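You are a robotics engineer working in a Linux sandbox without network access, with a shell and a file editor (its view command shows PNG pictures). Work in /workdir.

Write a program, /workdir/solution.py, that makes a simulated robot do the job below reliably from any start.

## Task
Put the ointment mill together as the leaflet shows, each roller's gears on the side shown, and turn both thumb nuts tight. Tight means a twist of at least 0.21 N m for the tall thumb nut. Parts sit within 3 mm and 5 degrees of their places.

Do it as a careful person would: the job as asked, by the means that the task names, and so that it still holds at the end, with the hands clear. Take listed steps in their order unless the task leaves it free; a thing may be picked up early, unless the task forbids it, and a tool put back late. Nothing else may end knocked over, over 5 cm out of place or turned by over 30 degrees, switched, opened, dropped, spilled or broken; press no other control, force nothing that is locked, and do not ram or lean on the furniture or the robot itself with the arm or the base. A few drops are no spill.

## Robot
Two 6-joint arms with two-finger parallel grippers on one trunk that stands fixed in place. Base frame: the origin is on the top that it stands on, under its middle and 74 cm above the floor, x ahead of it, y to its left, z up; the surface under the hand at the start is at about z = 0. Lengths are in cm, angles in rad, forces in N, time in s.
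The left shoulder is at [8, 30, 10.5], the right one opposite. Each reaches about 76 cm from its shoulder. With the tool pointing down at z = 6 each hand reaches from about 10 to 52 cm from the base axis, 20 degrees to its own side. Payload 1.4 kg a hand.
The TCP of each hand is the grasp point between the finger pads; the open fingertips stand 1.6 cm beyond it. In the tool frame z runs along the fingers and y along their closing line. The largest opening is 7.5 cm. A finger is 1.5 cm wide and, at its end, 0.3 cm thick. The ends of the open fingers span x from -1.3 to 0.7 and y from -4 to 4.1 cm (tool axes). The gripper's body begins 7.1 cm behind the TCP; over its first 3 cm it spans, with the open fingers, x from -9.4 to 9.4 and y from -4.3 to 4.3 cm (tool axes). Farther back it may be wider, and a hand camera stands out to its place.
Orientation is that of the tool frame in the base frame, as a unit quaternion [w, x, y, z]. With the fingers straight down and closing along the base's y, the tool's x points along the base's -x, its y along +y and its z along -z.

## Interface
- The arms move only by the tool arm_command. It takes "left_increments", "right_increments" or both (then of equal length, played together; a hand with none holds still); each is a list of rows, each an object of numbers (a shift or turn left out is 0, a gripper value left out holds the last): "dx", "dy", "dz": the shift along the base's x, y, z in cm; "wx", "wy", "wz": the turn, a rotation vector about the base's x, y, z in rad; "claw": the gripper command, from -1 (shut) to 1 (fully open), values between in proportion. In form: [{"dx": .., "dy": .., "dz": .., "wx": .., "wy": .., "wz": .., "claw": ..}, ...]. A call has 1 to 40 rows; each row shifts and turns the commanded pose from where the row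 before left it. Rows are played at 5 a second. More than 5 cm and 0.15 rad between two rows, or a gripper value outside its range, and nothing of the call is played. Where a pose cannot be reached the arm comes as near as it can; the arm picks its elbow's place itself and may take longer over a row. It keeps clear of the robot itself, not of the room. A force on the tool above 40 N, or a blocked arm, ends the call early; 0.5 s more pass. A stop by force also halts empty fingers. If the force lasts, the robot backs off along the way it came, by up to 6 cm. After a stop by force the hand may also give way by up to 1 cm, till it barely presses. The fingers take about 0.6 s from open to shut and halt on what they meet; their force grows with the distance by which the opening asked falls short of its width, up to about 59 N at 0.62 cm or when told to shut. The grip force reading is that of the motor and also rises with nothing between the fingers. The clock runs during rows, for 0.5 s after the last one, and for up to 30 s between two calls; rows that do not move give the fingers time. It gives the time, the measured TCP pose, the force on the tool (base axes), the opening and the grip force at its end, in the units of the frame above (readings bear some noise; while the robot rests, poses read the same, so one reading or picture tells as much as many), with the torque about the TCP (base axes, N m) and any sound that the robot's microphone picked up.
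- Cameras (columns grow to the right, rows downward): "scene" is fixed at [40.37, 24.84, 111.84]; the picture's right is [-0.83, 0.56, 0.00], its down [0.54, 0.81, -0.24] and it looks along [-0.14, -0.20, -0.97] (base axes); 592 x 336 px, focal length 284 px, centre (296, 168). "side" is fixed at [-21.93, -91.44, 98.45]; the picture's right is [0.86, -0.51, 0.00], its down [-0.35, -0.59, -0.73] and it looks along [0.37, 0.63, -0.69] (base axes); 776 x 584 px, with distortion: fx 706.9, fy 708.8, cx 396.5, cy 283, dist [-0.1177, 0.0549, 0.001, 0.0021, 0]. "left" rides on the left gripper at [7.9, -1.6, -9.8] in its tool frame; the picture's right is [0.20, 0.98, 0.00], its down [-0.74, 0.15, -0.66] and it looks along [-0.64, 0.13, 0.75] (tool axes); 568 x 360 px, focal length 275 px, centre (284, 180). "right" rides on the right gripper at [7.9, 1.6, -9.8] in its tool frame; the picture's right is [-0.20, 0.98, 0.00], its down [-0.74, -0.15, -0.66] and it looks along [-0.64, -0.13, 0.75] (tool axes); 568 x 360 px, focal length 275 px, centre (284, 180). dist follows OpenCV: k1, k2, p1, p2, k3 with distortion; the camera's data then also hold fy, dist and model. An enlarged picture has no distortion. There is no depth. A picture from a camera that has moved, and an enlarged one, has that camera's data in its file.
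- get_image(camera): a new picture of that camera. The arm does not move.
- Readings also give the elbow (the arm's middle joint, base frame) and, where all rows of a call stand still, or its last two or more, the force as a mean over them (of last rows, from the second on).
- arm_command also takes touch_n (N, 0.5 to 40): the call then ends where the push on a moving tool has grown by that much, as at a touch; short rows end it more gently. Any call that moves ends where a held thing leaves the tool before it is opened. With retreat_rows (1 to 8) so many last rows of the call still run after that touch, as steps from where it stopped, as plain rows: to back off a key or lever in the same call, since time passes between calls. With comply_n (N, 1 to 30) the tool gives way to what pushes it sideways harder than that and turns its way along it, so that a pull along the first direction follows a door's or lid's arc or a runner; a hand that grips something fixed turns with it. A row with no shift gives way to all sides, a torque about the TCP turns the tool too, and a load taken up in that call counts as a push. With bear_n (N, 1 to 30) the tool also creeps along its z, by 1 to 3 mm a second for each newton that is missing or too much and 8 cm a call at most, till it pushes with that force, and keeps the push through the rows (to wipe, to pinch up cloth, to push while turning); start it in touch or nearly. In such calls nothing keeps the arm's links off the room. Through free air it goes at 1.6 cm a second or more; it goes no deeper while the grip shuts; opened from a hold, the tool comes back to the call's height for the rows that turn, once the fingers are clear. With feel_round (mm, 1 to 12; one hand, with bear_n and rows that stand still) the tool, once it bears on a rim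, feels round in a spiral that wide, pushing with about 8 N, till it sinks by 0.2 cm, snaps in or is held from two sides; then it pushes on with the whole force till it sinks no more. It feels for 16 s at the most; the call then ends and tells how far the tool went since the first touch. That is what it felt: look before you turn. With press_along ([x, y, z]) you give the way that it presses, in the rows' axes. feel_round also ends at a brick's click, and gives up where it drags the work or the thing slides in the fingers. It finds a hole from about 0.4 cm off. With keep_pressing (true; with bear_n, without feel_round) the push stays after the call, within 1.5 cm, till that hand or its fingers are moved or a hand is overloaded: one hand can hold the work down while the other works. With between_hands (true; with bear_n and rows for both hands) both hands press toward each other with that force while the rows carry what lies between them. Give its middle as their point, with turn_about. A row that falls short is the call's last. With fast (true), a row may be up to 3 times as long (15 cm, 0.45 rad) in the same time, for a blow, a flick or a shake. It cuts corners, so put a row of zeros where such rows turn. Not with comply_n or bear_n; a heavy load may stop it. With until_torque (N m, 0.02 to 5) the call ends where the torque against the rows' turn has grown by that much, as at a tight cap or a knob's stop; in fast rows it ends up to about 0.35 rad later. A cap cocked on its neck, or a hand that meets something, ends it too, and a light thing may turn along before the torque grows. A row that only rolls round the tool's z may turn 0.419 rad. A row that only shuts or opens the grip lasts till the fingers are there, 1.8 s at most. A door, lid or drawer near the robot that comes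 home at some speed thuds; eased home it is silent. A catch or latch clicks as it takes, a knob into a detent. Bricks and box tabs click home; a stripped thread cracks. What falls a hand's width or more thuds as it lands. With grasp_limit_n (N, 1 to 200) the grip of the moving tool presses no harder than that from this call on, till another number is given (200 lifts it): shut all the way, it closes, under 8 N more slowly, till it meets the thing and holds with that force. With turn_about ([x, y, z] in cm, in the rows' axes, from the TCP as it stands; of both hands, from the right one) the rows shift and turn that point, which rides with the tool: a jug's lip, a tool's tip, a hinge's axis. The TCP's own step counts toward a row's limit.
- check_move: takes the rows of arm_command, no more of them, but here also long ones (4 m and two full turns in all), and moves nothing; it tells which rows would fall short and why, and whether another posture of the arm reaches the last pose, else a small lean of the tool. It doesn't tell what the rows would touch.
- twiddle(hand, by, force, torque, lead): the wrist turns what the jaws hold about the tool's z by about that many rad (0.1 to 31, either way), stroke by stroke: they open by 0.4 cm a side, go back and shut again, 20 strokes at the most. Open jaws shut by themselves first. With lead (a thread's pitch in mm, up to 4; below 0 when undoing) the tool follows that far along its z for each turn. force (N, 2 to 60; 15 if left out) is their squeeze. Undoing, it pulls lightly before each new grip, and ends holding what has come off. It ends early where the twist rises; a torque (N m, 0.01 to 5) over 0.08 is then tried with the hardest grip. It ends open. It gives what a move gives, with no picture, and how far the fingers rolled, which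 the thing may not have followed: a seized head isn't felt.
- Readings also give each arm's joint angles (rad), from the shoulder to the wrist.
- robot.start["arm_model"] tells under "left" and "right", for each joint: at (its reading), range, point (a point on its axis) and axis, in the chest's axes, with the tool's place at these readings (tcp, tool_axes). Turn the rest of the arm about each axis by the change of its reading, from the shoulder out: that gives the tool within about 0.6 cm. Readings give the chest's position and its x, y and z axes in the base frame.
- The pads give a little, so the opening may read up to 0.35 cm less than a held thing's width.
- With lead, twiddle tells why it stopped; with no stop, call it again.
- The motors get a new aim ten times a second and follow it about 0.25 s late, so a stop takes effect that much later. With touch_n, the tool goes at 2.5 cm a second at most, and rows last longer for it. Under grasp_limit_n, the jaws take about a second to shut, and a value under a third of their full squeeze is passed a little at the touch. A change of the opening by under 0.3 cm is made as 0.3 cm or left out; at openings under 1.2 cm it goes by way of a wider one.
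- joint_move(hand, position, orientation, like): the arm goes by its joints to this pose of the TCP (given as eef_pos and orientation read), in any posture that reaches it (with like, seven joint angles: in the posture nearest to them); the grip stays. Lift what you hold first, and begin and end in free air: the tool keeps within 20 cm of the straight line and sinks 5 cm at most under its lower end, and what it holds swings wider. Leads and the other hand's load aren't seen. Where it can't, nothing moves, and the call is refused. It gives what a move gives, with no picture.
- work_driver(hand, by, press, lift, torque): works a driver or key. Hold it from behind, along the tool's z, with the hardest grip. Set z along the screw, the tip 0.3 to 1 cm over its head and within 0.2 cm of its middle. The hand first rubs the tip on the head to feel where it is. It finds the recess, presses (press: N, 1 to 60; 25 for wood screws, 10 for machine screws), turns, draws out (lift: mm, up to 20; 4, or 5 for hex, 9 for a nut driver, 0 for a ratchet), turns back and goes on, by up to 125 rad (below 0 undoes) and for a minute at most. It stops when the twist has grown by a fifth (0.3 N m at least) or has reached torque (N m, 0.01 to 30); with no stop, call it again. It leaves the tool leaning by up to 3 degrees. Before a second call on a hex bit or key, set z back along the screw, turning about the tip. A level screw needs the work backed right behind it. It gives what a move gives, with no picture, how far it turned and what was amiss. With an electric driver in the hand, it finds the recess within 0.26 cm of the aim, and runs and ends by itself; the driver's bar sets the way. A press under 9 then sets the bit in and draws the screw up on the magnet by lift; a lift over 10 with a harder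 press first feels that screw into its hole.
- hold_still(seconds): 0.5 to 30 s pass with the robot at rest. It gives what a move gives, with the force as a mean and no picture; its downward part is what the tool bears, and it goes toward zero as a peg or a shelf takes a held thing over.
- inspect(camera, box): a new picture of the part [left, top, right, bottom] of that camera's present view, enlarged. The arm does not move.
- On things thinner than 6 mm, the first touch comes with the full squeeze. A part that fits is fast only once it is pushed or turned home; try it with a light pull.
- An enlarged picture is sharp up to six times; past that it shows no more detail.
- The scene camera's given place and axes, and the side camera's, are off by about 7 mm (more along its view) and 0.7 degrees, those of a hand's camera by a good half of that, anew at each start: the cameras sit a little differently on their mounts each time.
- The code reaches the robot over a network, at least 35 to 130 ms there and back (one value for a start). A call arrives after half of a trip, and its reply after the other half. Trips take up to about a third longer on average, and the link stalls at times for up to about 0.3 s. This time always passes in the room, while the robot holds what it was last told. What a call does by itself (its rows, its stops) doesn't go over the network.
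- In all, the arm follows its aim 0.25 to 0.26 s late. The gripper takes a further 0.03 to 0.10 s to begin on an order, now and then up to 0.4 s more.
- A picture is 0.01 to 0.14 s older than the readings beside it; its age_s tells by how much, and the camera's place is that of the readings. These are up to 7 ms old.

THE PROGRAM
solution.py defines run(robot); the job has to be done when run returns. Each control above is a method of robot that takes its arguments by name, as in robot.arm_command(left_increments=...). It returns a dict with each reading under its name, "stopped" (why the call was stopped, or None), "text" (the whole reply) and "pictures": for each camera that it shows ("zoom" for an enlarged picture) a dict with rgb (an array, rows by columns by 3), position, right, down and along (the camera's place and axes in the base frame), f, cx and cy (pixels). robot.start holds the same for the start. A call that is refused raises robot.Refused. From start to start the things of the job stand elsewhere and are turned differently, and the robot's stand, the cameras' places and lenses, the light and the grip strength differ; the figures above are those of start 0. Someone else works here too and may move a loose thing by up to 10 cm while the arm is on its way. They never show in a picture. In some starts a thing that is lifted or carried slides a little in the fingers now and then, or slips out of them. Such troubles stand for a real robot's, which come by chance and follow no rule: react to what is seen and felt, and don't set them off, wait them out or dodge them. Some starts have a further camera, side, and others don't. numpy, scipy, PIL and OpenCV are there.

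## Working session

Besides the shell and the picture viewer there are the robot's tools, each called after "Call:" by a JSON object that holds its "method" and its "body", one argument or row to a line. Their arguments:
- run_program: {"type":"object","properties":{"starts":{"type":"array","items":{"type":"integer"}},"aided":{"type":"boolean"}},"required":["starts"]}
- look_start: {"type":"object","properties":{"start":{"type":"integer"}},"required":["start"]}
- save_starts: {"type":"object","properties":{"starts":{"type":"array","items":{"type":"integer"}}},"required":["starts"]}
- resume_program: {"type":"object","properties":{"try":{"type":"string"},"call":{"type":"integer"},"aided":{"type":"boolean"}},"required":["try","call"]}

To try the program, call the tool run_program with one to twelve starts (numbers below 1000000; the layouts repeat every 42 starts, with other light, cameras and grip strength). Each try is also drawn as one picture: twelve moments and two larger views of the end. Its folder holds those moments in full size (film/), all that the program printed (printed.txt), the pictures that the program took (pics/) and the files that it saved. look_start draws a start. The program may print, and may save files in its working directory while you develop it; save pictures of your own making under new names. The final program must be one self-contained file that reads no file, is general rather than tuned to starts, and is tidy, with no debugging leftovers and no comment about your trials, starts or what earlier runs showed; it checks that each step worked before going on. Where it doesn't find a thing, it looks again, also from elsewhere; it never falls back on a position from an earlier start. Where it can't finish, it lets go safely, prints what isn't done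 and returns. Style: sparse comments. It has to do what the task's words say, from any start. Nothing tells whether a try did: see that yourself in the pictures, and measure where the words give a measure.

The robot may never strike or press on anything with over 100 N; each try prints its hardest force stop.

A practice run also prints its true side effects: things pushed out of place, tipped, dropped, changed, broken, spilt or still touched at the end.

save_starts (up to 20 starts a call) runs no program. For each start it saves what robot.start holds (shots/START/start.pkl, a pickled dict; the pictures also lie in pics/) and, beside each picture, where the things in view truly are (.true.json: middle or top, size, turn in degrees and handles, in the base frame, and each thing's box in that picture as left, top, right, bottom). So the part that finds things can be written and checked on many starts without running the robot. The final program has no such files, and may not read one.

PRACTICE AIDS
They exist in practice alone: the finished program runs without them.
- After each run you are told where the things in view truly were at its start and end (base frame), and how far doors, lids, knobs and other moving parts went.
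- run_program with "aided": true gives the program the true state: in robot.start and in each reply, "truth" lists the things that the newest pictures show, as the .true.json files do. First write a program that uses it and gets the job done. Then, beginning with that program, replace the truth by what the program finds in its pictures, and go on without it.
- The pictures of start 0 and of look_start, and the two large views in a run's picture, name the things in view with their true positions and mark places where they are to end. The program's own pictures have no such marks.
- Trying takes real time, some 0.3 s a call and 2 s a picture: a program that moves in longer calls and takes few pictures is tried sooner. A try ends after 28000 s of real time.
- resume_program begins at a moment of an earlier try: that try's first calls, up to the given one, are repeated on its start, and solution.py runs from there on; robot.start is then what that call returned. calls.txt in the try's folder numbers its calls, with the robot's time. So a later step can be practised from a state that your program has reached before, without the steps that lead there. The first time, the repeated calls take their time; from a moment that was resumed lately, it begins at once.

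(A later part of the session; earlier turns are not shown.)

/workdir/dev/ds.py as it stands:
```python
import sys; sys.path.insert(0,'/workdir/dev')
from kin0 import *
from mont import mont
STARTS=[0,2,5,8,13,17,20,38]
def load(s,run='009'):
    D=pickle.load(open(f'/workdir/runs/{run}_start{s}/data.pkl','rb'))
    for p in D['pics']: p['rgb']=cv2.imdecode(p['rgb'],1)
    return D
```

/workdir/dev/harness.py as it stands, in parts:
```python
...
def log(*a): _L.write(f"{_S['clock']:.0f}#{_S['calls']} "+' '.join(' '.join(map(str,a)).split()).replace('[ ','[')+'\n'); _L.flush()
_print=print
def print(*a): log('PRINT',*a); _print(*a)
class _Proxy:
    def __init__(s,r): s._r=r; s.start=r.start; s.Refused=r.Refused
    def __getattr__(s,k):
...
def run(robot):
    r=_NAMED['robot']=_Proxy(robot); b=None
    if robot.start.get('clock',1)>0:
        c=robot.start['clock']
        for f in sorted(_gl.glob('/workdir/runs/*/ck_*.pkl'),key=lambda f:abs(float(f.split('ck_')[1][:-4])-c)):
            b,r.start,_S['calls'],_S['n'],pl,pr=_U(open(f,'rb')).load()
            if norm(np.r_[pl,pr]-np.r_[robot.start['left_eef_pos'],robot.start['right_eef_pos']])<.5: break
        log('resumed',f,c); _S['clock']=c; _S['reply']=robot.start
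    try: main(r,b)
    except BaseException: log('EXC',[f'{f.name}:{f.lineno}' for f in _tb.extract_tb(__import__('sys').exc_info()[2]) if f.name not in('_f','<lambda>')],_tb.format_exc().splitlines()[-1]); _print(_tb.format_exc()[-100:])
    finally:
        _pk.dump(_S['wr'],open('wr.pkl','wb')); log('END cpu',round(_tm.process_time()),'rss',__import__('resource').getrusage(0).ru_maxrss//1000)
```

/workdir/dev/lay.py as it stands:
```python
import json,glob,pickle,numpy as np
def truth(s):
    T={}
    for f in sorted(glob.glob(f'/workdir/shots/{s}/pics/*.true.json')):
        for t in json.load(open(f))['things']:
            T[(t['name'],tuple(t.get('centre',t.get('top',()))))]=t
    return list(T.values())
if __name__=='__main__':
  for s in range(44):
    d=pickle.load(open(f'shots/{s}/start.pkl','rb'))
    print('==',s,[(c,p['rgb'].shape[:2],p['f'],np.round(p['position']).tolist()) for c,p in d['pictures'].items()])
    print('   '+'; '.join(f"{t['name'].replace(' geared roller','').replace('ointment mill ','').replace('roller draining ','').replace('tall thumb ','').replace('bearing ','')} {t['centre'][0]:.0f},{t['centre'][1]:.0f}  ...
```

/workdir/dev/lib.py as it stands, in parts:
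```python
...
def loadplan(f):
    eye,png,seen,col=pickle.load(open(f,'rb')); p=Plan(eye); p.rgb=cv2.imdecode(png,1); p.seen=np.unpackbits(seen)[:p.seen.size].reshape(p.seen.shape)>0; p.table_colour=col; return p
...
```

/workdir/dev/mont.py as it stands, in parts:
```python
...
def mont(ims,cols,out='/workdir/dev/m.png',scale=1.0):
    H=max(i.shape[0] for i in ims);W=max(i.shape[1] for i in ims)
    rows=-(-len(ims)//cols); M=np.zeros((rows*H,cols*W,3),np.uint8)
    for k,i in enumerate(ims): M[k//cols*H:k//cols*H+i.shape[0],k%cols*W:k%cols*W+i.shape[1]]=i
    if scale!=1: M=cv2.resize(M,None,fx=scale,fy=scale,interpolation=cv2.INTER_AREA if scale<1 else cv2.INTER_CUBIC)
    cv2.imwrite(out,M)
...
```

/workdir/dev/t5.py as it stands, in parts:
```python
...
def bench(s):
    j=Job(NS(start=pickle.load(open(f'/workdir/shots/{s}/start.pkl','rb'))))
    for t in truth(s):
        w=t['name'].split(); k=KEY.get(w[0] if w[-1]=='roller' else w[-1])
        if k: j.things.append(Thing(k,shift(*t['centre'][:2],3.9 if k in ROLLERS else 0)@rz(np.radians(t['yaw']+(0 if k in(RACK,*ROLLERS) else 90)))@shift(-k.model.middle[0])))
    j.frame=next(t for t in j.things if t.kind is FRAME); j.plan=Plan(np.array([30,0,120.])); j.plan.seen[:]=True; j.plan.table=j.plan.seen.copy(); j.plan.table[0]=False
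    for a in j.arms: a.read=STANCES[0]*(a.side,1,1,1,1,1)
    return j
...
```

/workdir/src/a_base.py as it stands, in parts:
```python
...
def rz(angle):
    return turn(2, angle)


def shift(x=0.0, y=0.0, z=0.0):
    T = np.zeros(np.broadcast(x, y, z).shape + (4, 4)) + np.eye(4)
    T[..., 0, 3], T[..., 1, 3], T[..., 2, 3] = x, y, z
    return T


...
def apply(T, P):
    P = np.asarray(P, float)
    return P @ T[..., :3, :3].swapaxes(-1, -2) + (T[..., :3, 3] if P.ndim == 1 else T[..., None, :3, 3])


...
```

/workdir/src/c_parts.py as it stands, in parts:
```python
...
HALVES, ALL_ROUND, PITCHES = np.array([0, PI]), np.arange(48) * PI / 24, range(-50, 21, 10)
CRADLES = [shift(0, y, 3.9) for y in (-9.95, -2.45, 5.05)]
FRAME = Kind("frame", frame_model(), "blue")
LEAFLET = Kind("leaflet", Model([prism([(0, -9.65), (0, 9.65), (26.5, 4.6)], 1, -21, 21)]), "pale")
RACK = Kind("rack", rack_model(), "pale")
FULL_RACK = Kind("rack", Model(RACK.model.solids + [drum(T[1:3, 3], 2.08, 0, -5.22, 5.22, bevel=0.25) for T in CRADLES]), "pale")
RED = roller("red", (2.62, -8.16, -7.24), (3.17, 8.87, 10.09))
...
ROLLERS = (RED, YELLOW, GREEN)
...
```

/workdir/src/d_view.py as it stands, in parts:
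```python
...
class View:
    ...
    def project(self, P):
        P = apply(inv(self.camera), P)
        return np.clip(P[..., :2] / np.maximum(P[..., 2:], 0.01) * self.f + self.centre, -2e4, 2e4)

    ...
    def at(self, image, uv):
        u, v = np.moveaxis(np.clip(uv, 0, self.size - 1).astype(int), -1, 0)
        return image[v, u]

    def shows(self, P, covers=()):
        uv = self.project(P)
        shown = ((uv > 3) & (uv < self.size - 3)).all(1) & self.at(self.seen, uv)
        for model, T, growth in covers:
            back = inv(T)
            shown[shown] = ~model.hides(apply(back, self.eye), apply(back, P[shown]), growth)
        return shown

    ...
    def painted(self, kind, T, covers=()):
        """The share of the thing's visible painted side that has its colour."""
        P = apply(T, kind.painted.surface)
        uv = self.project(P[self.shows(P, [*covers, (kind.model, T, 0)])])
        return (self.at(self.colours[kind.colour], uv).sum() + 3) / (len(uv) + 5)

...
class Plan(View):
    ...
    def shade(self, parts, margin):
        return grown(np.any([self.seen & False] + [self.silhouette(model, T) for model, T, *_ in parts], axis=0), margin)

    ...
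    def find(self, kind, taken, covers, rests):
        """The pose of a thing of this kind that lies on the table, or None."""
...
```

```bash
cd /workdir && W=330 ./lg 21 2_ identify 'fit|follow|trim|grips' | head -30; ls runs/021_start2_*/ | head -80 | tr '\n' ' '; cat dev/lib.py dev/ed.py dev/t5.py dev/t9.py
```

```text
import sys,time,glob,pickle; sys.path.insert(0,'/workdir/dev')
from ds import load,STARTS,mont
from lay import truth
for f in sorted(glob.glob('/workdir/src/*.py')): exec(compile(open(f).read(),f,'exec'))
np.set_printoptions(precision=2,suppress=True,linewidth=180)
def dots(view,model,T,covers=(),k=1,im=None,good=(0,255,0)):
    if im is None: im=((cv2.resize(view.rgb[...,::-1],None,fx=k,fy=k,interpolation=cv2.INTER_CUBIC)/255)**.6*255).astype(np.uint8)
    P,uv,n=view.edges(model,T,covers)
    o,w=view.steps(uv,n,3); ok=((abs(o)<1.2)&(w>.3)).any(1)
    for q,g in zip(uv,ok): cv2.circle(im,tuple(int(v) for v in (q*k-.5)*16),14,good if g else (0,0,255),-1,cv2.LINE_AA,4)
    return im
def toolpose(r,h):
    w,x,y,z=r[h+'_orientation']; return pose(Rotation.from_quat([x,y,z,w]).as_matrix(),r[h+'_eef_pos'])
def loadplan(f):
    eye,png,seen,col=pickle.load(open(f,'rb')); p=Plan(eye); p.rgb=cv2.imdecode(png,1); p.seen=np.unpackbits(seen)[:p.seen.size].reshape(p.seen.shape)>0; p.table_colour=col; return p
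KINDS={k.name:k for k in (FRAME,RACK,LEAFLET,*LOOSE)}
def loadview(f):
    d=pickle.load(open(f,'rb')); v=View(cv2.imdecode(d['png'],1),d['camera'],275,(284,180)); v.table_colour=d['colour']; v.d=d; v.file=f
    for x in d['fits']:
        x['covers']=[(KINDS[n].model if n in KINDS else hand_model(d['side'],round(max(d['opening'],0)*5)/5)[1],v.camera@X,g) for n,X,g in x['covers']]
        x['T']=v.camera@x['T']; x['prior']=v.camera@x['prior']
    return v
def sub(f,a,b,n=1):
    p='/workdir/'+('' if '/' in f else 'src/')+f; s=open(p).read()
    assert s.count(a)>=1,('missing',f,a[:70]); assert n==0 or s.count(a)==n,('many',s.count(a),f,a[:70])
    open(p,'w').write(s.replace(a,b))
def span(f,a,z,b):
    p='/workdir/'+('' if '/' in f else 'src/')+f; s=open(p).read(); assert s.count(a)==1,(s.count(a),f,a); i=s.index(a); j=s.index(z,i+1) if z else len(s)
    open(p,'w').write(s[:i]+b+s[j:])
exec(open('/workdir/dev/lib.py').read())
from types import SimpleNamespace as NS
KEY={'frame':FRAME,'leaflet':LEAFLET,'rack':RACK,'red':RED,'yellow':YELLOW,'green':GREEN,'pan':PAN,'chute':CHUTE,'hopper':HOPPER,'bar':BAR,'nut':NUT}
def bench(s):
    j=Job(NS(start=pickle.load(open(f'/workdir/shots/{s}/start.pkl','rb'))))
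    for t in truth(s):
        w=t['name'].split(); k=KEY.get(w[0] if w[-1]=='roller' else w[-1])
        if k: j.things.append(Thing(k,shift(*t['centre'][:2],3.9 if k in ROLLERS else 0)@rz(np.radians(t['yaw']+(0 if k in(RACK,*ROLLERS) else 90)))@shift(-k.model.middle[0])))
    j.frame=next(t for t in j.things if t.kind is FRAME); j.plan=Plan(np.array([30,0,120.])); j.plan.seen[:]=True; j.plan.table=j.plan.seen.copy(); j.plan.table[0]=False
    for a in j.arms: a.read=STANCES[0]*(a.side,1,1,1,1,1)
    return j
def go(j,a,T):
    o=j.arms[a is j.arms[0]]; o.read=STANCES[0]*(o.side,1,1,1,1,1); q=a.reach(T)
    try: n=len(j.route(a,q))
    except Trouble: n='X'
    a.read=q; return n
if __name__=='__main__':
  for s in map(int,sys.argv[1:]):
    j=bench(s); out=[]; t0=time.time()
    for seat in SEATS:
        th=next(t for t in j.things if t.kind is seat.kind and not t.fitted); o=seat.kind.name.split()[0 if seat.kind in ROLLERS else -1][:3]+':'
        for i in range(4):
            try: a,g,T,fin=j.next_move(th,seat)
            except Trouble as e: o+='FAIL'; th.T=j.frame.T@seat.T; break
            n1=go(j,a,withdrawn(th.T@g)); a.opening=th.kind.width; a.read=a.reach(shift(*LIFT)@th.T@g); g0=g; g=min(th.kind.grips,key=lambda x:norm(x-g)); a.load,a.hold=th,inv(g); o+='/'*round(norm(gap(g,g0)[3:])/.2)
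            n2=go(j,a,shift(*(seat.approach if fin else LIFT))@T@g); a.load=None; th.T=T; a.opening+=th.kind.slack; a.read=a.reach(withdrawn(T@g))
            o+=f"{a.name[0]}{np.degrees(np.arccos(-(T@g)[2,2])):.0f}"+('' if 'X' not in(n1,n2) else f'({n1},{n2})')
            if fin: break
        th.fitted=True; out.append(o)
    print(s,j.frame.T[:2,3].round(),f'{time.time()-t0:.0f}s',' '.join(out),flush=True)
exec(open('/workdir/dev/t5.py').read().split("if __name__")[0])
import os,re
last={}
for pat in sys.argv[1:]:
  for d in sorted(glob.glob('/workdir/runs/'+pat)):
    P=sorted(glob.glob(d+'/plan00[123].pkl'))
    if P: last[int(d.split('start')[1].split('_')[0])]=P[-1]
for s,f in last.items():
    j=bench(s%42); true=j.things; j.things=[]; plan=loadplan(f); t0=time.time(); miss=j.identify(plan); out=[]
    d0=j.frame.T[:3,3]-next(t for t in true if t.kind is FRAME).T[:3,3]
    for t in j.things:
        c=[u for u in true if u.kind is t.kind]
        if not c: continue
        u=min(c,key=lambda u:norm(u.T[:2,3]-t.T[:2,3])); e=norm(apply(t.T,t.model.middle)-d0-apply(u.T,u.model.middle)); a=np.degrees(norm(gap(u.T@t.kind.turns,t.T)[:,3:],axis=1).min())
        if e>(1 if t.kind is not LEAFLET else 2.5) or a>4: out.append(f'{t.kind.name} {e:.1f} {a:.0f}')
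    print(s,f[-22:-19],f[-5],[k.name for k in miss],out,sum(t.kind.colour is None for t in j.things),f'{time.time()-t0:.0f}s',flush=True)sed: can't read /workdir/runs/021_start2_*/log.txt: No such file or directory
ls: cannot access 'runs/021_start2_*/': No such file or directory
```

```bash
cd /workdir && sed -i 's/_start\$2\*/_start$2{,_*}/; s/log.txt | grep/log.txt 2>\/dev\/null | grep/' lg && W=330 ./lg 21 2 identify 'fit|follow|trim|grips|claw|load|dip' | head -12; ls runs/021_start2/ | head -30 | tr '\n' ' '; nproc; free -g
```

```text
19#12 identify v1 7s missing ['red roller'] frame[-0.2 -0.3]-0 leaflet[-0.1 -0.3]-0 rack[-0.1 -0.2]0 yellow[-0.2 -0.3]0 green[-0. -0.2]0 drip pan[-0.1 -0.2]-0 chute[-0.2 -0.4]-1 hopper[-0.3 -0.5]-0 bearing bar[-0.2 -0.6]0 bearing bar[-0.2 -0.5]-0 thumb nut[-0.1 -0.4]-19 thumb nut[-0.1 -0.2]20 other thing@[46.9 36.9]2 other thing
161#58 calib [-20. 5. -1. 6. -12. -89.] [0.13 -0.01 1. -3.22 -8.65 -10.68]
161#58 calib [18. 10. -5. 39. -81. 43.] [-0.29 -0.33 -0.57 1.96 4.56 1.83]
161#58 frame[-0.3 -0.4]-1 leaflet[-0.2 -0.5]-0 rack[-0.2 -0.3]0 yellow[-0.3 -0.4]0 green[-0.1 -0.4]0 drip pan[-0.2 -0.3]-0 chute[-0.3 -0.5]-1 hopper[-0.5 -0.6]-0 bearing bar[-0.3 -0.7]0 bearing bar[-0.4 -0.6]-0 thumb nut[-0.2 -0.5]-19 thumb nut[-0.2 -0.4]20 other thing@[46.8 36.8]2 other thing@[68.5 -40.2]76 other thing@[70.7 -4
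164#59 CHECKPOINT 0 cpu 20
164#59 MOVE drip pan right grip [-6. 0.8 2.1] [0. 0.5 -0.87] from [23.9 -5.5 -0. ] to [32.6 14.5 3. ] True
222#91 jiggle [0.65 0.7 ] [-0.13 0.02 -0.84] [5 0 0 1 -11 0]
237#101 CHECK drip pan False 0.76 [2.85 -0.05 2.97] TRUE [2.5 -0.1 3.9] yaw 90 tilt 0 mine-true [0.3 0. -0. ] y-1
237#101 MOVE drip pan left grip [-6. -0.8 2.1] [-0. -0.5 -0.87] from [33. 14.5 3. ] to [32.6 14.5 3. ] True
256#104 route time 1.5
367#176 jiggle [0.65 0.7 ] [-0.14 0.27 -0.1 ] [40 0 0 40 -40 -40]
378#179 jiggle [0.65 1.1 ] [0.08 0.09 -0.12] [30 0 0 33 14 -16]
calls.txt ck_163.9.pkl ck_388.9.pkl film film.png log.txt pics plan001.pkl plan042.pkl plan043.pkl plan044.pkl plan045.pkl plan046.pkl plan047.pkl printed.txt solution.py v001.jpg v002.jpg v002.pkl v003.jpg v003.pkl v004.jpg v004.pkl v005.jpg v005.pkl v006.jpg v006.pkl v007.jpg v007.pkl v008.jpg 2
               total        used        free      shared  buff/cache   available
Mem:               3           0           3           0           0           3
Swap:              0           0           0
```

View /workdir/runs/021_start2/v001.jpg

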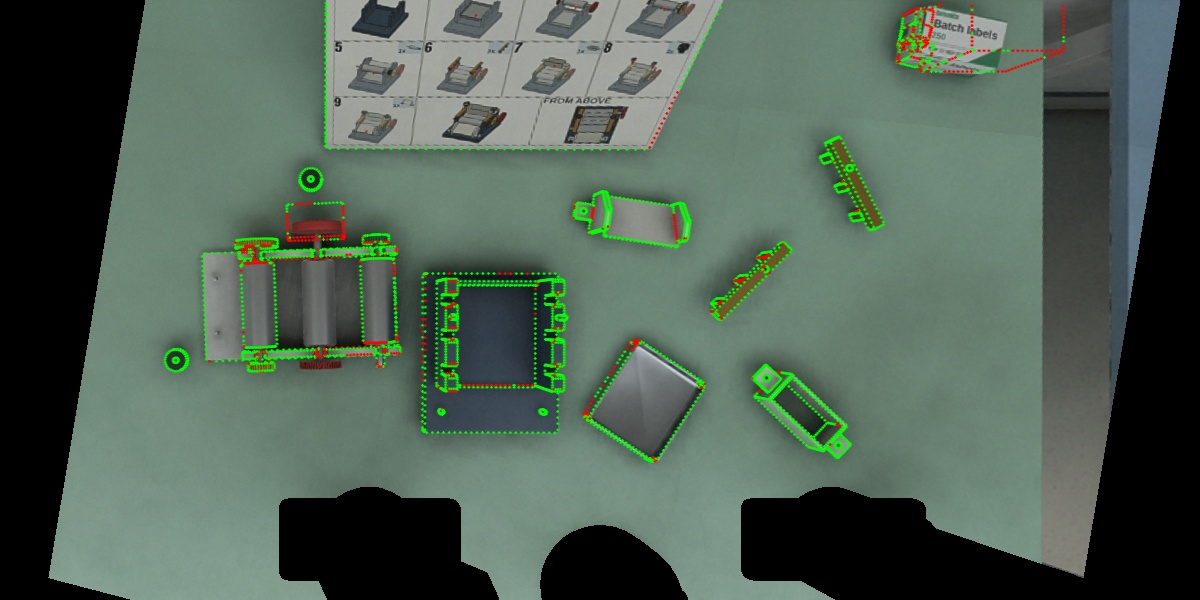

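```bash
cd /workdir && cat > dev/t11.py <<'EOF'
exec(open('/workdir/dev/t5.py').read().split("if __name__")[0])
last={}
for d in sorted(glob.glob('/workdir/runs/*')):
    P=sorted(glob.glob(d+'/plan00[123].pkl'))
    if P: last[int(d.split('start')[1].split('_')[0])]=P[-1]
print(len(last))
for s,f in last.items():
    j=bench(s%42); plan=loadplan(f); true=j.things
    T=plan.find(FULL_RACK,plan.shade([(t.model,t.T) for t in true if t.kind in(FRAME,LEAFLET)],3),[],RACK.rests)
    if T is None: print(s,'no rack'); continue
    out=[]
    for kind in ROLLERS:
        places=[T@c@rz(w) for c in CRADLES for w in HALVES]
        sh=[max(plan.painted(kind,X@shift(x)) for x in(-.6,-.3,0,.3,.6)) for X in places]
        out.append(np.sort(sh)[::-1][:2])
        if kind is RED:
            X=places[np.argmax(sh)]; P=apply(X,kind.painted.surface); uv=plan.project(P[plan.shows(P,[(kind.model,X,0)])])
            sm=cv2.GaussianBlur(plan.rgb.astype(np.float32),(0,0),1.2); L=np.log((plan.at(sm,uv)+6)/(plan.table_colour+6)); out.append(np.r_[np.percentile(L[:,0]-L[:,1],(20,50)),np.percentile(L[:,2]-L[:,1],(20,50))])
    print(s,*out)
EOF
python3 dev/t11.py
```

```text
11
0 [0.79 0.44] [ 0.42  0.65 -0.03 -0.02] [0.89 0.63] [0.81 0.01]
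13 [0.81 0.33] [ 0.5   0.83 -0.04 -0.03] [0.82 0.6 ] [0.73 0.01]
20 [0.7  0.31] [ 0.43  0.7  -0.01  0.02] [0.86 0.64] [0.83 0.01]
38 [0.87 0.17] [ 0.49  0.77 -0.02 -0.01] [0.82 0.68] [0.8  0.01]
3 [0.78 0.51] [ 0.43  0.73 -0.03  0.01] [0.84 0.6 ] [0.81 0.01]
6 [0.85 0.23] [ 0.51  0.81 -0.01 -0.  ] [0.87 0.63] [0.77 0.01]
8 [0.82 0.59] [ 0.6   1.05 -0.02 -0.  ] [0.8  0.64] [0.77 0.6 ]
28 [0.63 0.06] [ 0.44  0.63 -0.02  0.  ] [0.84 0.59] [0.83 0.01]
1 [0.66 0.08] [ 0.47  0.66 -0.01  0.02] [0.89 0.62] [0.77 0.01]
17 [0.71 0.18] [ 0.48  0.68 -0.    0.03] [0.76 0.48] [0.81 0.01]
2 [0.6  0.17] [ 0.39  0.62 -0.01  0.02] [0.89 0.62] [0.82 0.01]
```

```bash
cd /workdir && W=150 ./lg 21 17 'CHECKPOINT 2' 'fit v.* frame|grips' | head -90
```

```text
324#148 CHECKPOINT 2 cpu 41
324#148 MOVE yellow roller left grip [-0.3 0. 0.8] [0.34 0. -0.94] from [34.4 23.4 3.9] to [34.4 -14.7 8.5] True
324#148 route time 1.2
331#149 follow l 20 [33.2 23.4 9.8] err [0.02 0.14 0.09] [1 -1 -3 4 6 -3] w 5.82
332#150 claw (np.float64(7.5),) 7.5 [0. 0. 0.]
334#152 fit v42 yellow roller q68 n152 p86 [-0.33 0.18 -0.01] [-1 4 12]
334#152 fit v42 yellow roller q67 n124 p97 [-0.29 0.18 -0.01] [0 -2 7]
336#153 follow l 3 [33.2 23.5 7.8] err [0.02 0.01 0.07] [1 -2 0 0 -1 1] w 7.5
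337#155 fit v43 yellow roller q68 n157 p79 [-0.05 -0.01 0.03] [0 5 0]
339#156 follow l 4 [33.6 23.7 4.9] err [-0.05 0.19 -0.01] [1 0 0 3 7 -6] w 7.5
340#158 fit v44 yellow roller q66 n174 p83 [0.05 -0.16 0.02] [1 -3 -2]
342#159 trim {} [-0.12 0.34 0.13] -> [0.07 -0.14 -0.01] 1
343#160 claw (0,) 4.02 [-0.02 0.11 -0.01]
346#161 follow l 6 [33.8 23.4 9.3] err [-0.02 0.06 0.03] [2 -3 2 -1 1 2] w 4.02
347#163 fit v45 yellow roller q61 n155 p79 [-0.04 -0.01 0.01] [-1 8 1]
347#163 fit v45 yellow roller q67 n159 p75 [-0.16 -0.06 0.09] [-5 9 1]
347#163 load [2.17 38.1 8.45] TRUE [2.1 37.9 8.4] yaw 6 tilt 14 mine-true [-0. 0.2 0.1] y6 F [0. -2. -5.]
347#163 route time 1.3
354#164 follow l 22 [33.7 -14.4 17.2] err [-0.08 0.07 -0.06] [2 -9 13 -5 -13 -4] w 4.02
355#166 fit v46 yellow roller q65 n158 p75 [-0.04 -0.01 0.01] [-3 0 -8]
355#166 fit v46 yellow roller q67 n154 p74 [0.04 0.03 -0.04] [-11 2 -29]
355#166 load [2.42 0.1 16.59] TRUE [2.4 0.1 16.6] yaw -91 tilt 39 mine-true [0. -0. -0.] y-91 F [-0. 4. -7.]
358#167 follow l 5 [33.9 -14.4 13.7] err [0.11 0.01 0.44] [5 -10 -3 3 -12 1] w 4.02
359#169 fit v47 yellow roller q65 n156 p74 [0. -0. -0.] [1 0 0]
359#169 fit v47 yellow roller q67 n154 p77 [-0.1 0.18 0.01] [4 4 7]
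359#169 load [2.53 -0.01 13.21] TRUE [2.5 0. 13.2] yaw -90 tilt 39 mine-true [0. -0. 0.] y-90 F [0. -2. -4.]
363#172 trim {} [0.04 -0.04 0.63] -> [0.11 0.04 0.16] 3
363#172 trim {'coast': True} [0.1 0.06 0.74] -> [0.1 0.06 0.74] 0
364#174 fit v48 yellow roller q64 n146 p73 [0.01 -0.01 0. ] [0 0 0]
364#174 fit v48 yellow roller q65 n147 p74 [-0.09 0.17 0.02] [2 5 8]
364#174 load [2.51 -0.05 12.8 ] TRUE [2.6 0. 12.8] yaw -90 tilt 39 mine-true [-0.1 -0.1 0. ] y-90 F [-1. 1. -5.]
364#174 trim {} [0.03 -0.08 0.22] -> [0.03 -0.08 0.22] 0
364#174 trim {'coast': True} [0.01 -0.05 0.8 ] -> [0.01 -0.05 0.8 ] 0
367#175 dip 1.67 [0.03 -0.06 -0.99]
368#177 fit v49 yellow roller q67 n134 p75 [0.01 0.01 0. ] [1 0 0]
368#177 fit v49 yellow roller q64 n138 p76 [-0.04 0.1 0.01] [1 2 5]
368#177 load [2.55 -0.04 11.81] TRUE [2.6 0. 11.8] yaw -90 tilt 39 mine-true [-0.1 -0. 0. ] y-90 F [-1. 1. -3.]
377#178 jiggle [0.65 0.7 ] [0.02 -0.13 -0.02] [-3 0 0 1 10 -4]
378#180 fit v50 yellow roller q64 n135 p75 [0. -0.01 -0.01] [-2 0 -1]
378#180 fit v50 yellow roller q66 n135 p75 [0.01 -0.03 -0.01] [-2 2 -1]
378#180 load [2.76 -0.1 11.75] TRUE [2.8 0. 11.7] yaw -90 tilt 39 mine-true [-0. -0.1 0.1] y-90 F [-0. -2. -4.]
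387#181 jiggle [0.65 1.1 ] [-0.29 0.16 -0.22] [-9 0 0 19 10 9]
388#183 fit v51 yellow roller q68 n131 p72 [0.01 -0.02 -0. ] [1 0 -1]
388#183 fit v51 yellow roller q67 n129 p70 [-0.02 0.05 0.01] [3 2 0]
388#183 load [2.43 0.04 11.56] TRUE [2.4 0.1 11.5] yaw -90 tilt 39 mine-true [0. -0.1 0.1] y-90 F [-1. 0. -4.]
398#184 jiggle [0.65 1.1 ] [0.19 -0.1 -0.13] [2 0 0 5 -11 11]
399#186 fit v52 yellow roller q66 n129 p72 [-0.01 0.04 0.01] [1 0 -2]
399#186 fit v52 yellow roller q64 n134 p73 [-0.06 0.13 0.02] [2 3 4]
399#186 load [2.57 -0.06 11.43] TRUE [2.6 0. 11.4] yaw -90 tilt 39 mine-true [-0. -0.1 0. ] y-90 F [1. -3. -3.]
408#187 jiggle [0.65 1.1 ] [-0.09 -0.07 0.05] [-6 0 0 12 10 6]
409#189 fit v53 yellow roller q68 n130 p71 [-0.01 0.01 0. ] [-2 0 -3]
409#189 fit v53 yellow roller q67 n133 p71 [-0.08 0.13 0.01] [-1 2 2]
409#189 load [2.62 -0.05 11.5 ] TRUE [2.6 0. 11.5] yaw -90 tilt 40 mine-true [0. -0. 0.] y-90 F [0. 3. -4.]
411#190 dip -1.16 [0.1 0.09 1.18]
412#192 fit v54 yellow roller q65 n143 p74 [-0. -0.01 -0. ] [0 0 1]
412#192 fit v54 yellow roller q66 n146 p76 [-0.09 0.15 0. ] [2 5 7]
412#192 load [2.61 -0.08 12.68] TRUE [2.7 0. 12.6] yaw -90 tilt 40 mine-true [-0.1 -0.1 0.1] y-90 F [0. -2. -5.]
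412#192 trim {} [0.22 -0.2 0.1 ] -> [0.22 -0.2 0.1 ] 0
415#194 trim {'coast': True} [0.21 -0.17 0.68] -> [0.12 0.02 0.36] 2
416#196 fit v55 yellow roller q64 n139 p75 [0.01 -0.02 -0.01] [-1 0 1]
416#196 fit v55 yellow roller q65 n142 p76 [-0.11 0.19 0. ] [2 5 10]
416#196 load [2.45 0.08 12.39] TRUE [2.5 0.2 12.3] yaw -90 tilt 39 mine-true [-0.1 -0.1 0.1] y-90 F [-1. -5. -4.]
416#196 trim {} [0.06 -0.04 -0.19] -> [0.06 -0.04 -0.19] 0
416#196 trim {'coast': True} [0.04 -0.02 0.39] -> [0.04 -0.02 0.39] 0
419#197 dip 1.22 [0.03 -0.07 -0.53]
420#199 fit v56 yellow roller q66 n134 p74 [0.01 0.01 0.01] [0 0 -1]
420#199 fit v56 yellow roller q66 n137 p77 [-0.07 0.16 0.02] [2 2 6]
420#199 load [2.48 0.03 11.89] TRUE [2.5 0.1 11.8] yaw -90 tilt 39 mine-true [-0. -0.1 0.1] y-90 F [0. -5. -2.]
429#200 jiggle [0.65 0.7 ] [0.03 -0.12 0.13] [-5 0 0 2 15 -8]
430#202 fit v57 yellow roller q66 n136 p73 [-0.01 0.01 -0. ] [1 0 0]
430#202 fit v57 yellow roller q66 n139 p75 [-0.09 0.16 0.01] [2 5 6]
430#202 load [2.63 0. 12.01] TRUE [2.7 0.1 12. ] yaw -90 tilt 40 mine-true [-0.1 -0.1 0. ] y-90 F [0. -1. -4.]
439#203 jiggle [0.65 1.1 ] [-0.3 0.04 -0.05] [-11 0 0 14 19 2]
440#205 fit v58 yellow roller q68 n136 p72 [-0. 0.01 0. ] [1 0 -1]
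440#205 fit v58 yellow roller q68 n136 p71 [-0. 0.01 0. ] [1 2 -1]
440#205 load [2.37 0.09 11.94] TRUE [2.4 0.1 11.9] yaw -90 tilt 41 mine-true [-0. -0. 0.] y-90 F [0. -1. -4.]
443#206 dip -0.74 [0.01 0.02 0.4 ]
444#208 fit v59 yellow roller q67 n138 p74 [-0. -0.01 -0.01] [0 0 1]
444#208 fit v59 yellow roller q66 n142 p77 [-0.11 0.17 -0. ] [1 5 11]
444#208 load [2.38 0.09 12.28] TRUE [2.4 0.1 12.3] yaw -90 tilt 41 mine-true [-0. -0. -0.] y-90 F [1. -5. -4.]
446#209 trim {} [-0.13 0.25 -0.3 ] -> [0.14 0.04 0. ] 1
446#209 trim {'coast': True} [0.13 0.06 0.59] -> [0.13 0.06 0.59] 0
447#211 fit v60 yellow roller q63 n145 p74 [0. 0. -0.] [0 0 0]
447#211 fit v60 yellow roller q65 n147 p78 [-0.06 0.13 0.01] [3 2 7]
447#211 load [2.53 -0.18 12.64] TRUE [2.6 -0.1 12.6] yaw -90 tilt 42 mine-true [-0.1 -0.1 0. ] y-90 F [1. -4. -4.]
447#211 trim {} [0.03 -0.02 0.06] -> [0.03 -0.02 0.06] 0
447#211 trim {'coast': True} [0.02 0. 0.64] -> [0.02 0. 0.64] 0
449#212 dip 1.44 [0. -0.04 -1.07]
450#214 fit v61 yellow roller q66 n133 p75 [0. 0.02 0.01] [1 0 -1]
450#214 fit v61 yellow roller q64 n135 p76 [-0.05 0.13 0.01] [2 1 7]
```

```bash
cd /workdir && cat dev/mont.py | head -20; python3 dev/mont.py 2 0.8 0 runs/021_start17/v049.jpg runs/021_start17/v053.jpg; W=150 ./lg 21 17 'CHECKPOINT 1' 'fit v|grips' | head -32; grep calib runs/021_start17/log.txt
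```

```text
import sys,cv2,numpy as np
def mont(ims,cols,out='/workdir/dev/m.png',scale=1.0):
    H=max(i.shape[0] for i in ims);W=max(i.shape[1] for i in ims)
    rows=-(-len(ims)//cols); M=np.zeros((rows*H,cols*W,3),np.uint8)
    for k,i in enumerate(ims): M[k//cols*H:k//cols*H+i.shape[0],k%cols*W:k%cols*W+i.shape[1]]=i
    if scale!=1: M=cv2.resize(M,None,fx=scale,fy=scale,interpolation=cv2.INTER_AREA if scale<1 else cv2.INTER_CUBIC)
    cv2.imwrite(out,M)
if __name__=='__main__':
    cols=int(sys.argv[1]); sc=float(sys.argv[2]); flip=sys.argv[3]=='1'
    ims=[]
    for f in sys.argv[4:]:
        i=cv2.imread(f)
        if flip: i=i[::-1,::-1].copy()
        cv2.putText(i,f.split('/')[-1][:-4],(3,14),0,.5,(0,255,255),1); ims.append(i)
    mont(ims,cols,scale=sc)
208#96 CHECKPOINT 1 cpu 29
208#96 MOVE red roller left grip [-0.5 0. 0.8] [0.5 0. -0.87] from [35. 15.9 3.9] to [38.6 -14.7 8.5] True
218#97 follow r 36 [-4.6 -53.9 26. ] err [0.06 0.19 0.25] [1 -9 -2 4 -2 3] w 1.74
228#99 follow l 37 [33.5 15.7 9.6] err [0.2 -0.11 0.1 ] [4 2 -5 -5 -6 -1] w 7.5
229#100 claw (np.float64(7.5),) 7.5 [0. 0. 0.]
232#103 follow l 3 [33.5 15.7 7.6] err [-0.06 0. 0.04] [2 -4 2 0 -6 -2] w 7.5
236#106 follow l 4 [34.3 15.9 4.7] err [-0. 0.14 0.01] [2 -3 3 -1 2 -5] w 7.5
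238#109 trim {} [0.16 0.22 0.09] -> [0.03 0.01 0.05] 1
240#110 claw (0,) 4.02 [-0.01 -0. -0. ]
242#111 follow l 6 [34.1 15.8 9. ] err [-0.11 0.03 -0.18] [0 -2 8 -5 -1 1] w 4.02
243#113 load [2.66 30.48 8.21] TRUE [3.7 30.7 8.1] yaw 6 tilt 15 mine-true [-0.2 -0.1 0.1] y6 F [0. -0. -5.]
250#114 follow l 23 [38.2 -14.1 17.8] err [-0.09 0.15 0.25] [1 -18 24 -13 -1 4] w 4.02
251#116 load [6.71 0.23 17.11] TRUE [6.8 -0.9 17.1] yaw -90 tilt 9 mine-true [-0.1 0.2 0. ] y-89 F [-7. 10. -11.]
254#117 follow l 6 [38.3 -14.1 12.9] err [0.01 0.13 -0.66] [1 10 2 5 1 0] w 4.02
255#119 load [6.72 0.12 11.99] TRUE [6.8 -0.9 12. ] yaw -90 tilt 8 mine-true [-0.1 0.1 -0. ] y-90 F [2. -5. -4.]
257#120 trim {} [0.04 0.1 -0.62] -> [0.05 -0.02 0.18] 1
257#120 trim {'coast': True} [0.03 -0.01 0.79] -> [0.03 -0.01 0.79] 0
258#122 load [6.69 -0.03 12.81] TRUE [6.7 -1. 12.8] yaw -90 tilt 9 mine-true [-0. 0.1 0. ] y-90 F [2. -1. -3.]
258#122 trim {} [-0. -0.05 0.2 ] -> [-0. -0.05 0.2 ] 0
258#122 trim {'coast': True} [-0.02 -0.03 0.81] -> [-0.02 -0.03 0.81] 0
260#123 dip 1.59 [0.1 0.01 -0.71]
262#125 load [6.7 -0.06 12.13] TRUE [6.8 -1. 12.1] yaw -90 tilt 8 mine-true [-0.1 0. 0. ] y-90 F [2. -2. -3.]
271#126 jiggle [0.65 0.7 ] [-0.08 0.15 -0.28] [0 0 0 3 0 -5]
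272#128 load [6.72 0.12 11.84] TRUE [6.8 -0.9 11.8] yaw -90 tilt 8 mine-true [-0.1 0.1 0. ] y-90 F [0. 0. -4.]
281#129 jiggle [0.65 1.1 ] [-0.05 -0.13 -0.27] [0 0 0 -7 -8 4]
282#131 load [6.69 0.02 11.57] TRUE [6.8 -1. 11.6] yaw -90 tilt 8 mine-true [-0.1 0.1 -0. ] y-90 F [-1. 4. -7.]
291#132 jiggle [0.65 1.1 ] [0.01 -0.09 -0.22] [0 0 0 -6 -3 6]
292#134 load [6.69 -0.07 11.36] TRUE [6.8 -1. 11.3] yaw -90 tilt 7 mine-true [-0.1 0. 0.1] y-90 F [-4. 4. -8.]
301#135 jiggle [0.65 1.1 ] [0.08 0.05 -0.29] [3 0 0 -1 -8 1]
302#137 load [6.68 -0.04 11.1 ] TRUE [6.7 -1. 11.1] yaw -90 tilt 7 mine-true [-0. 0.1 -0. ] y-90 F [-3. 3. -6.]
311#138 jiggle [0.65 1.1 ] [-0.04 -0. -0.36] [2 0 0 -2 -3 2]
312#140 load [6.68 -0.05 10.72] TRUE [6.7 -1. 10.7] yaw -90 tilt 7 mine-true [-0. 0.1 0. ] y-90 F [3. -4. -2.]
139#56 calib [-0. 0. -3. -48. 23. -20.] [0. -0.22 -0.42 -7.22 -4.2 -0.07]
139#56 calib [0. -2. -8. -51. 12. -27.] [0.16 0.12 -0.43 -6.17 1.43 -1.04]
```

View /workdir/dev/m.png

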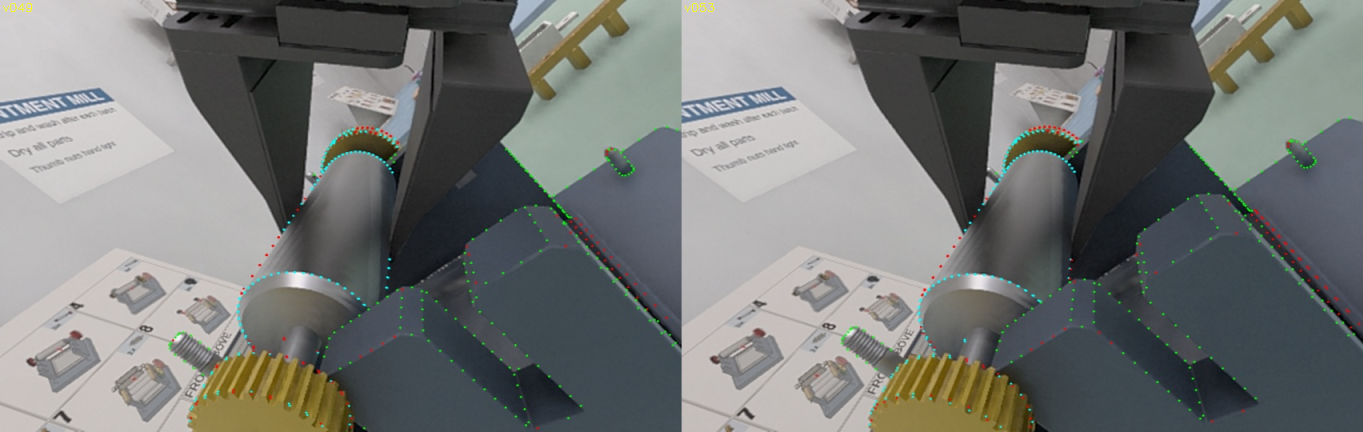

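```bash
cd /workdir && W=200 ./lg 21 38 'CHECKPOINT 8' 'grips' | head -14; grep -E "identify" runs/021_start38/log.txt | sed 's/.*\(identify v[0-9]*\).*bar[^t]*\(thumb.*\)/\1 \2/' | cut -c1-200 | head -4; grep -E "MOVE|CHECKPOINT" runs/021_start38/log.txt | cut -c1-140; cat runs/021_start38/printed.txt | tail -5 | cut -c1-600; python3 - <<'EOF'
import sys; sys.path.insert(0,'/workdir/dev')
from lay import truth
import numpy as np
L=[]
for s in range(42):
    t=truth(s); L.append((s,[np.round(u['centre'][:2]).astype(int).tolist() for u in t if 'nut' in u['name']],[np.round(u['centre'][:2]).astype(int).tolist() for u in t if 'frame' in u['name']]))
print('; '.join(f"{s}:{f[0]}{n}".replace(' ','') for s,n,f in L))
EOF
```

```text
1690#813 CHECKPOINT 8 cpu 140
1690#813 MOVE thumb nut left grip [-0.3 0. 3.3] [0.34 0. -0.94] from [9.2 48. -0. ] to [34.7 8.3 13.7] True
1698#814 follow l 33 [7.9 48. 8.3] err [-0.05 0.02 0.06] [-2 -19 10 -11 5 9] w 5.21
1699#815 claw (np.float64(6.35),) 6.38 [-0.05 0. 0. ]
1700#817 fit v159 thumb nut q18 n64 p1 [4.32 -2.25 0.07] [0 0 -6]
1700#817 TROUBLE the thumb nut is not where it was seen
1701#818 claw (6.38,) 6.38 [0. 0. 0.]
1703#819 follow l 4 [7.3 47.7 11.1] err [-0.07 -0.28 -0.17] [3 -9 13 -2 1 3] w 6.38
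1710#820 follow l 16 [-3.9 52.3 24.9] err [0.04 -0.37 -0.12] [4 -20 22 -8 1 0] w 6.38
1710#827 identify v160 1s missing ['thumb nut'] frame[-0.3 -0.4]-1 leaflet@[65.9 9.7]3 rack[-0.7 -0.1]1 drip pan[6.9 20.6]42 red g[-1. -27.9]-2 yellow[-4.2 -34.5]-2 green[-8.6 -19.4]-2 bearing bar[12.
1716#828 follow l 17 [-3.6 73.4 23.1] err [-0.03 0.17 0.15] [0 7 -17 4 -1 -4] w 6.38
1722#830 follow r 17 [-4.8 -72.4 22. ] err [-0.2 -0.22 0.15] [0 1 -5 -8 -9 -1] w 6.42
1723#833 identify v161 1s missing ['thumb nut'] frame[-0.3 -0.4]-1 leaflet@[65.9 9.7]3 rack[-0.7 -0.1]1 drip pan[6.9 20.6]42 red g[-1. -27.9]-2 yellow[-4.2 -34.5]-2 green[-8.6 -19.4]-2 bearing bar[12.
1730#834 follow l 26 [49.6 29.3 24.9] err [0.03 -0.21 -0.12] [1 -6 16 -11 -14 3] w 6.38
identify v1 thumb nut[-0.2 -0.3]-33 other thing@[68.3 73.4]65 other thing@[72.7 -45.8]0
identify v2 thumb nut[-0.2 -0.3]-33 thumb nut[-0.8 -1. ]39 other thing@[68.3 73.4]65 other thing@[72.7 -45.8]0
identify v3 thumb nut[-0.2 -0.3]-33 thumb nut[-0.8 -1. ]38 other thing@[68.3 73.4]65 other thing@[72.7 -45.8]0
identify v129 thumb nut[-16.7 -10.6]-3 chute[-0.1 -0.1]1 other thing@[68.1 73.7]65 other thing@[72.7 -45.4]90
194#72 CHECKPOINT 0 cpu 34
194#72 MOVE drip pan left grip [-6. -0.8 2.1] [-0. -0.5 -0.87] from [25.9 -6.7 0. ] to [32.6 14.6 3. ] True
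278#120 CHECKPOINT 1 cpu 43
278#120 MOVE red roller left grip [-0.2 0. 0.9] [0.17 -0. -0.98] from [36.3 41.4 3.9] to [36.8 14.6 8.5] True
342#156 CHECKPOINT 2 cpu 54
342#156 MOVE yellow roller left grip [-0.3 0. 0.8] [0.34 -0. -0.94] from [36.1 48.9 3.9] to [32.6 14.6 8.5] True
420#201 CHECKPOINT 3 cpu 64
420#201 MOVE green roller left grip [0. 0. 0.9] [0. 0. -1.] from [36.5 33.9 3.9] to [28.4 14.7 8.5] True
497#244 CHECKPOINT 4 cpu 74
497#244 MOVE bearing bar right grip [0. 0. 4.2] [0. -0. -1.] from [20.8 -22.9 0. ] to [34.3 -7.2 0. ] False
551#270 MOVE bearing bar left grip [-0.4 0. 4.2] [0.34 -0. -0.94] from [34.2 -7.3 -0.3] to [32.7 20.9 9.1] True
626#310 CHECKPOINT 5 cpu 87
626#310 MOVE bearing bar right grip [-0.6 -0.2 4.1] [0.49 0.2 -0.85] from [59.2 -21.1 0. ] to [32.6 8.4 9.1] True
702#353 CHECKPOINT 6 cpu 96
702#353 MOVE hopper right grip [0. 0.3 2.8] [-0. -0.64 -0.77] from [46.7 -25.5 0. ] to [34.7 14.6 10.7] True
758#391 CHECKPOINT 7 cpu 103
758#391 MOVE thumb nut left grip [-0.3 0. 3.3] [0.34 0. -0.94] from [51.2 31.5 -0. ] to [34.8 20.8 13.7] True
1690#813 CHECKPOINT 8 cpu 140
1690#813 MOVE thumb nut left grip [-0.3 0. 3.3] [0.34 0. -0.94] from [9.2 48. -0. ] to [34.7 8.3 13.7] True
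 raise Trouble(f"no {seat.kind.name} is to be seen")
<run_path>.Trouble: no thumb nut is to be seen

0:[30,5][[51,28],[62,36]]; 1:[30,15][[39,59],[15,23]]; 2:[30,15][[52,38],[29,55]]; 3:[30,5][[23,24],[57,29]]; 4:[30,5][[46,18],[20,40]]; 5:[30,5][[17,20],[52,38]]; 6:[30,-5][[50,10],[22,24]]; 7:[30,5][[50,26],[20,52]]; 8:[30,10][[59,40],[45,48]]; 9:[30,-5][[25,48],[53,20]]; 10:[30,15][[21,59],[13,40]]; 11:[30,-15][[59,5],[12,3]]; 12:[30,5][[30,21],[45,14]]; 13:[25,10][[25,51],[39,51]]; 14:[30,5][[15,23],[16,18]]; 15:[30,-15][[45,22],[47,29]]; 16:[30,15][[47,15],[47,25]]; 17:[30,-15][[51,-12],[45,-5]]; 18:[30,5][[30,52],[54,45]]; 19:[30,-5][[46,15],[42,42]]; 20:[30,10][[28,23],[40,28]]; 21:[30,15][[37,64],[52,58]]; 22:[30,5][[26,58],[55,38]]; 23:[30,-5][[51,42],[49,12]]; 24:[30,15][[47,22],[58,52]]; 25:[30,15][[55,49],[25,28]]; 26:[30,-15][[42,21],[18,27]]; 27:[30,15][[43,27],[45,42]]; 28:[30,-5][[33,40],[28,8]]; 29:[30,-15][[43,18],[39,32]]; 30:[30,15][[50,45],[34,60]]; 31:[30,15][[43,55],[33,66]]; 32:[30,5][[21,40],[28,22]]; 33:[25,15][[57,59],[39,58]]; 34:[30,15][[14,53],[23,57]]; 35:[30,15][[46,18],[24,43]]; 36:[25,10][[43,24],[34,63]]; 37:[30,15][[23,41],[43,29]]; 38:[30,15][[52,31],[10,49]]; 39:[30,15][[46,30],[21,53]]; 40:[30,15][[45,66],[27,34]]; 41:[30,-5][[44,45],[50,21]]
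```

```bash
cd /workdir && python3 - <<'EOF'
import cv2,numpy as np,sys
sys.path.insert(0,'dev')
from mont import mont
d='runs/021_start38/'
ims=[cv2.imread(d+f'v{n}.jpg')[300:600,50:500] for n in ('003','161','162')]
ims.append(cv2.resize(cv2.imread(d+'v159.jpg'),(450,300)))
mont(ims,2)
EOF
```

```text
(no output)
```

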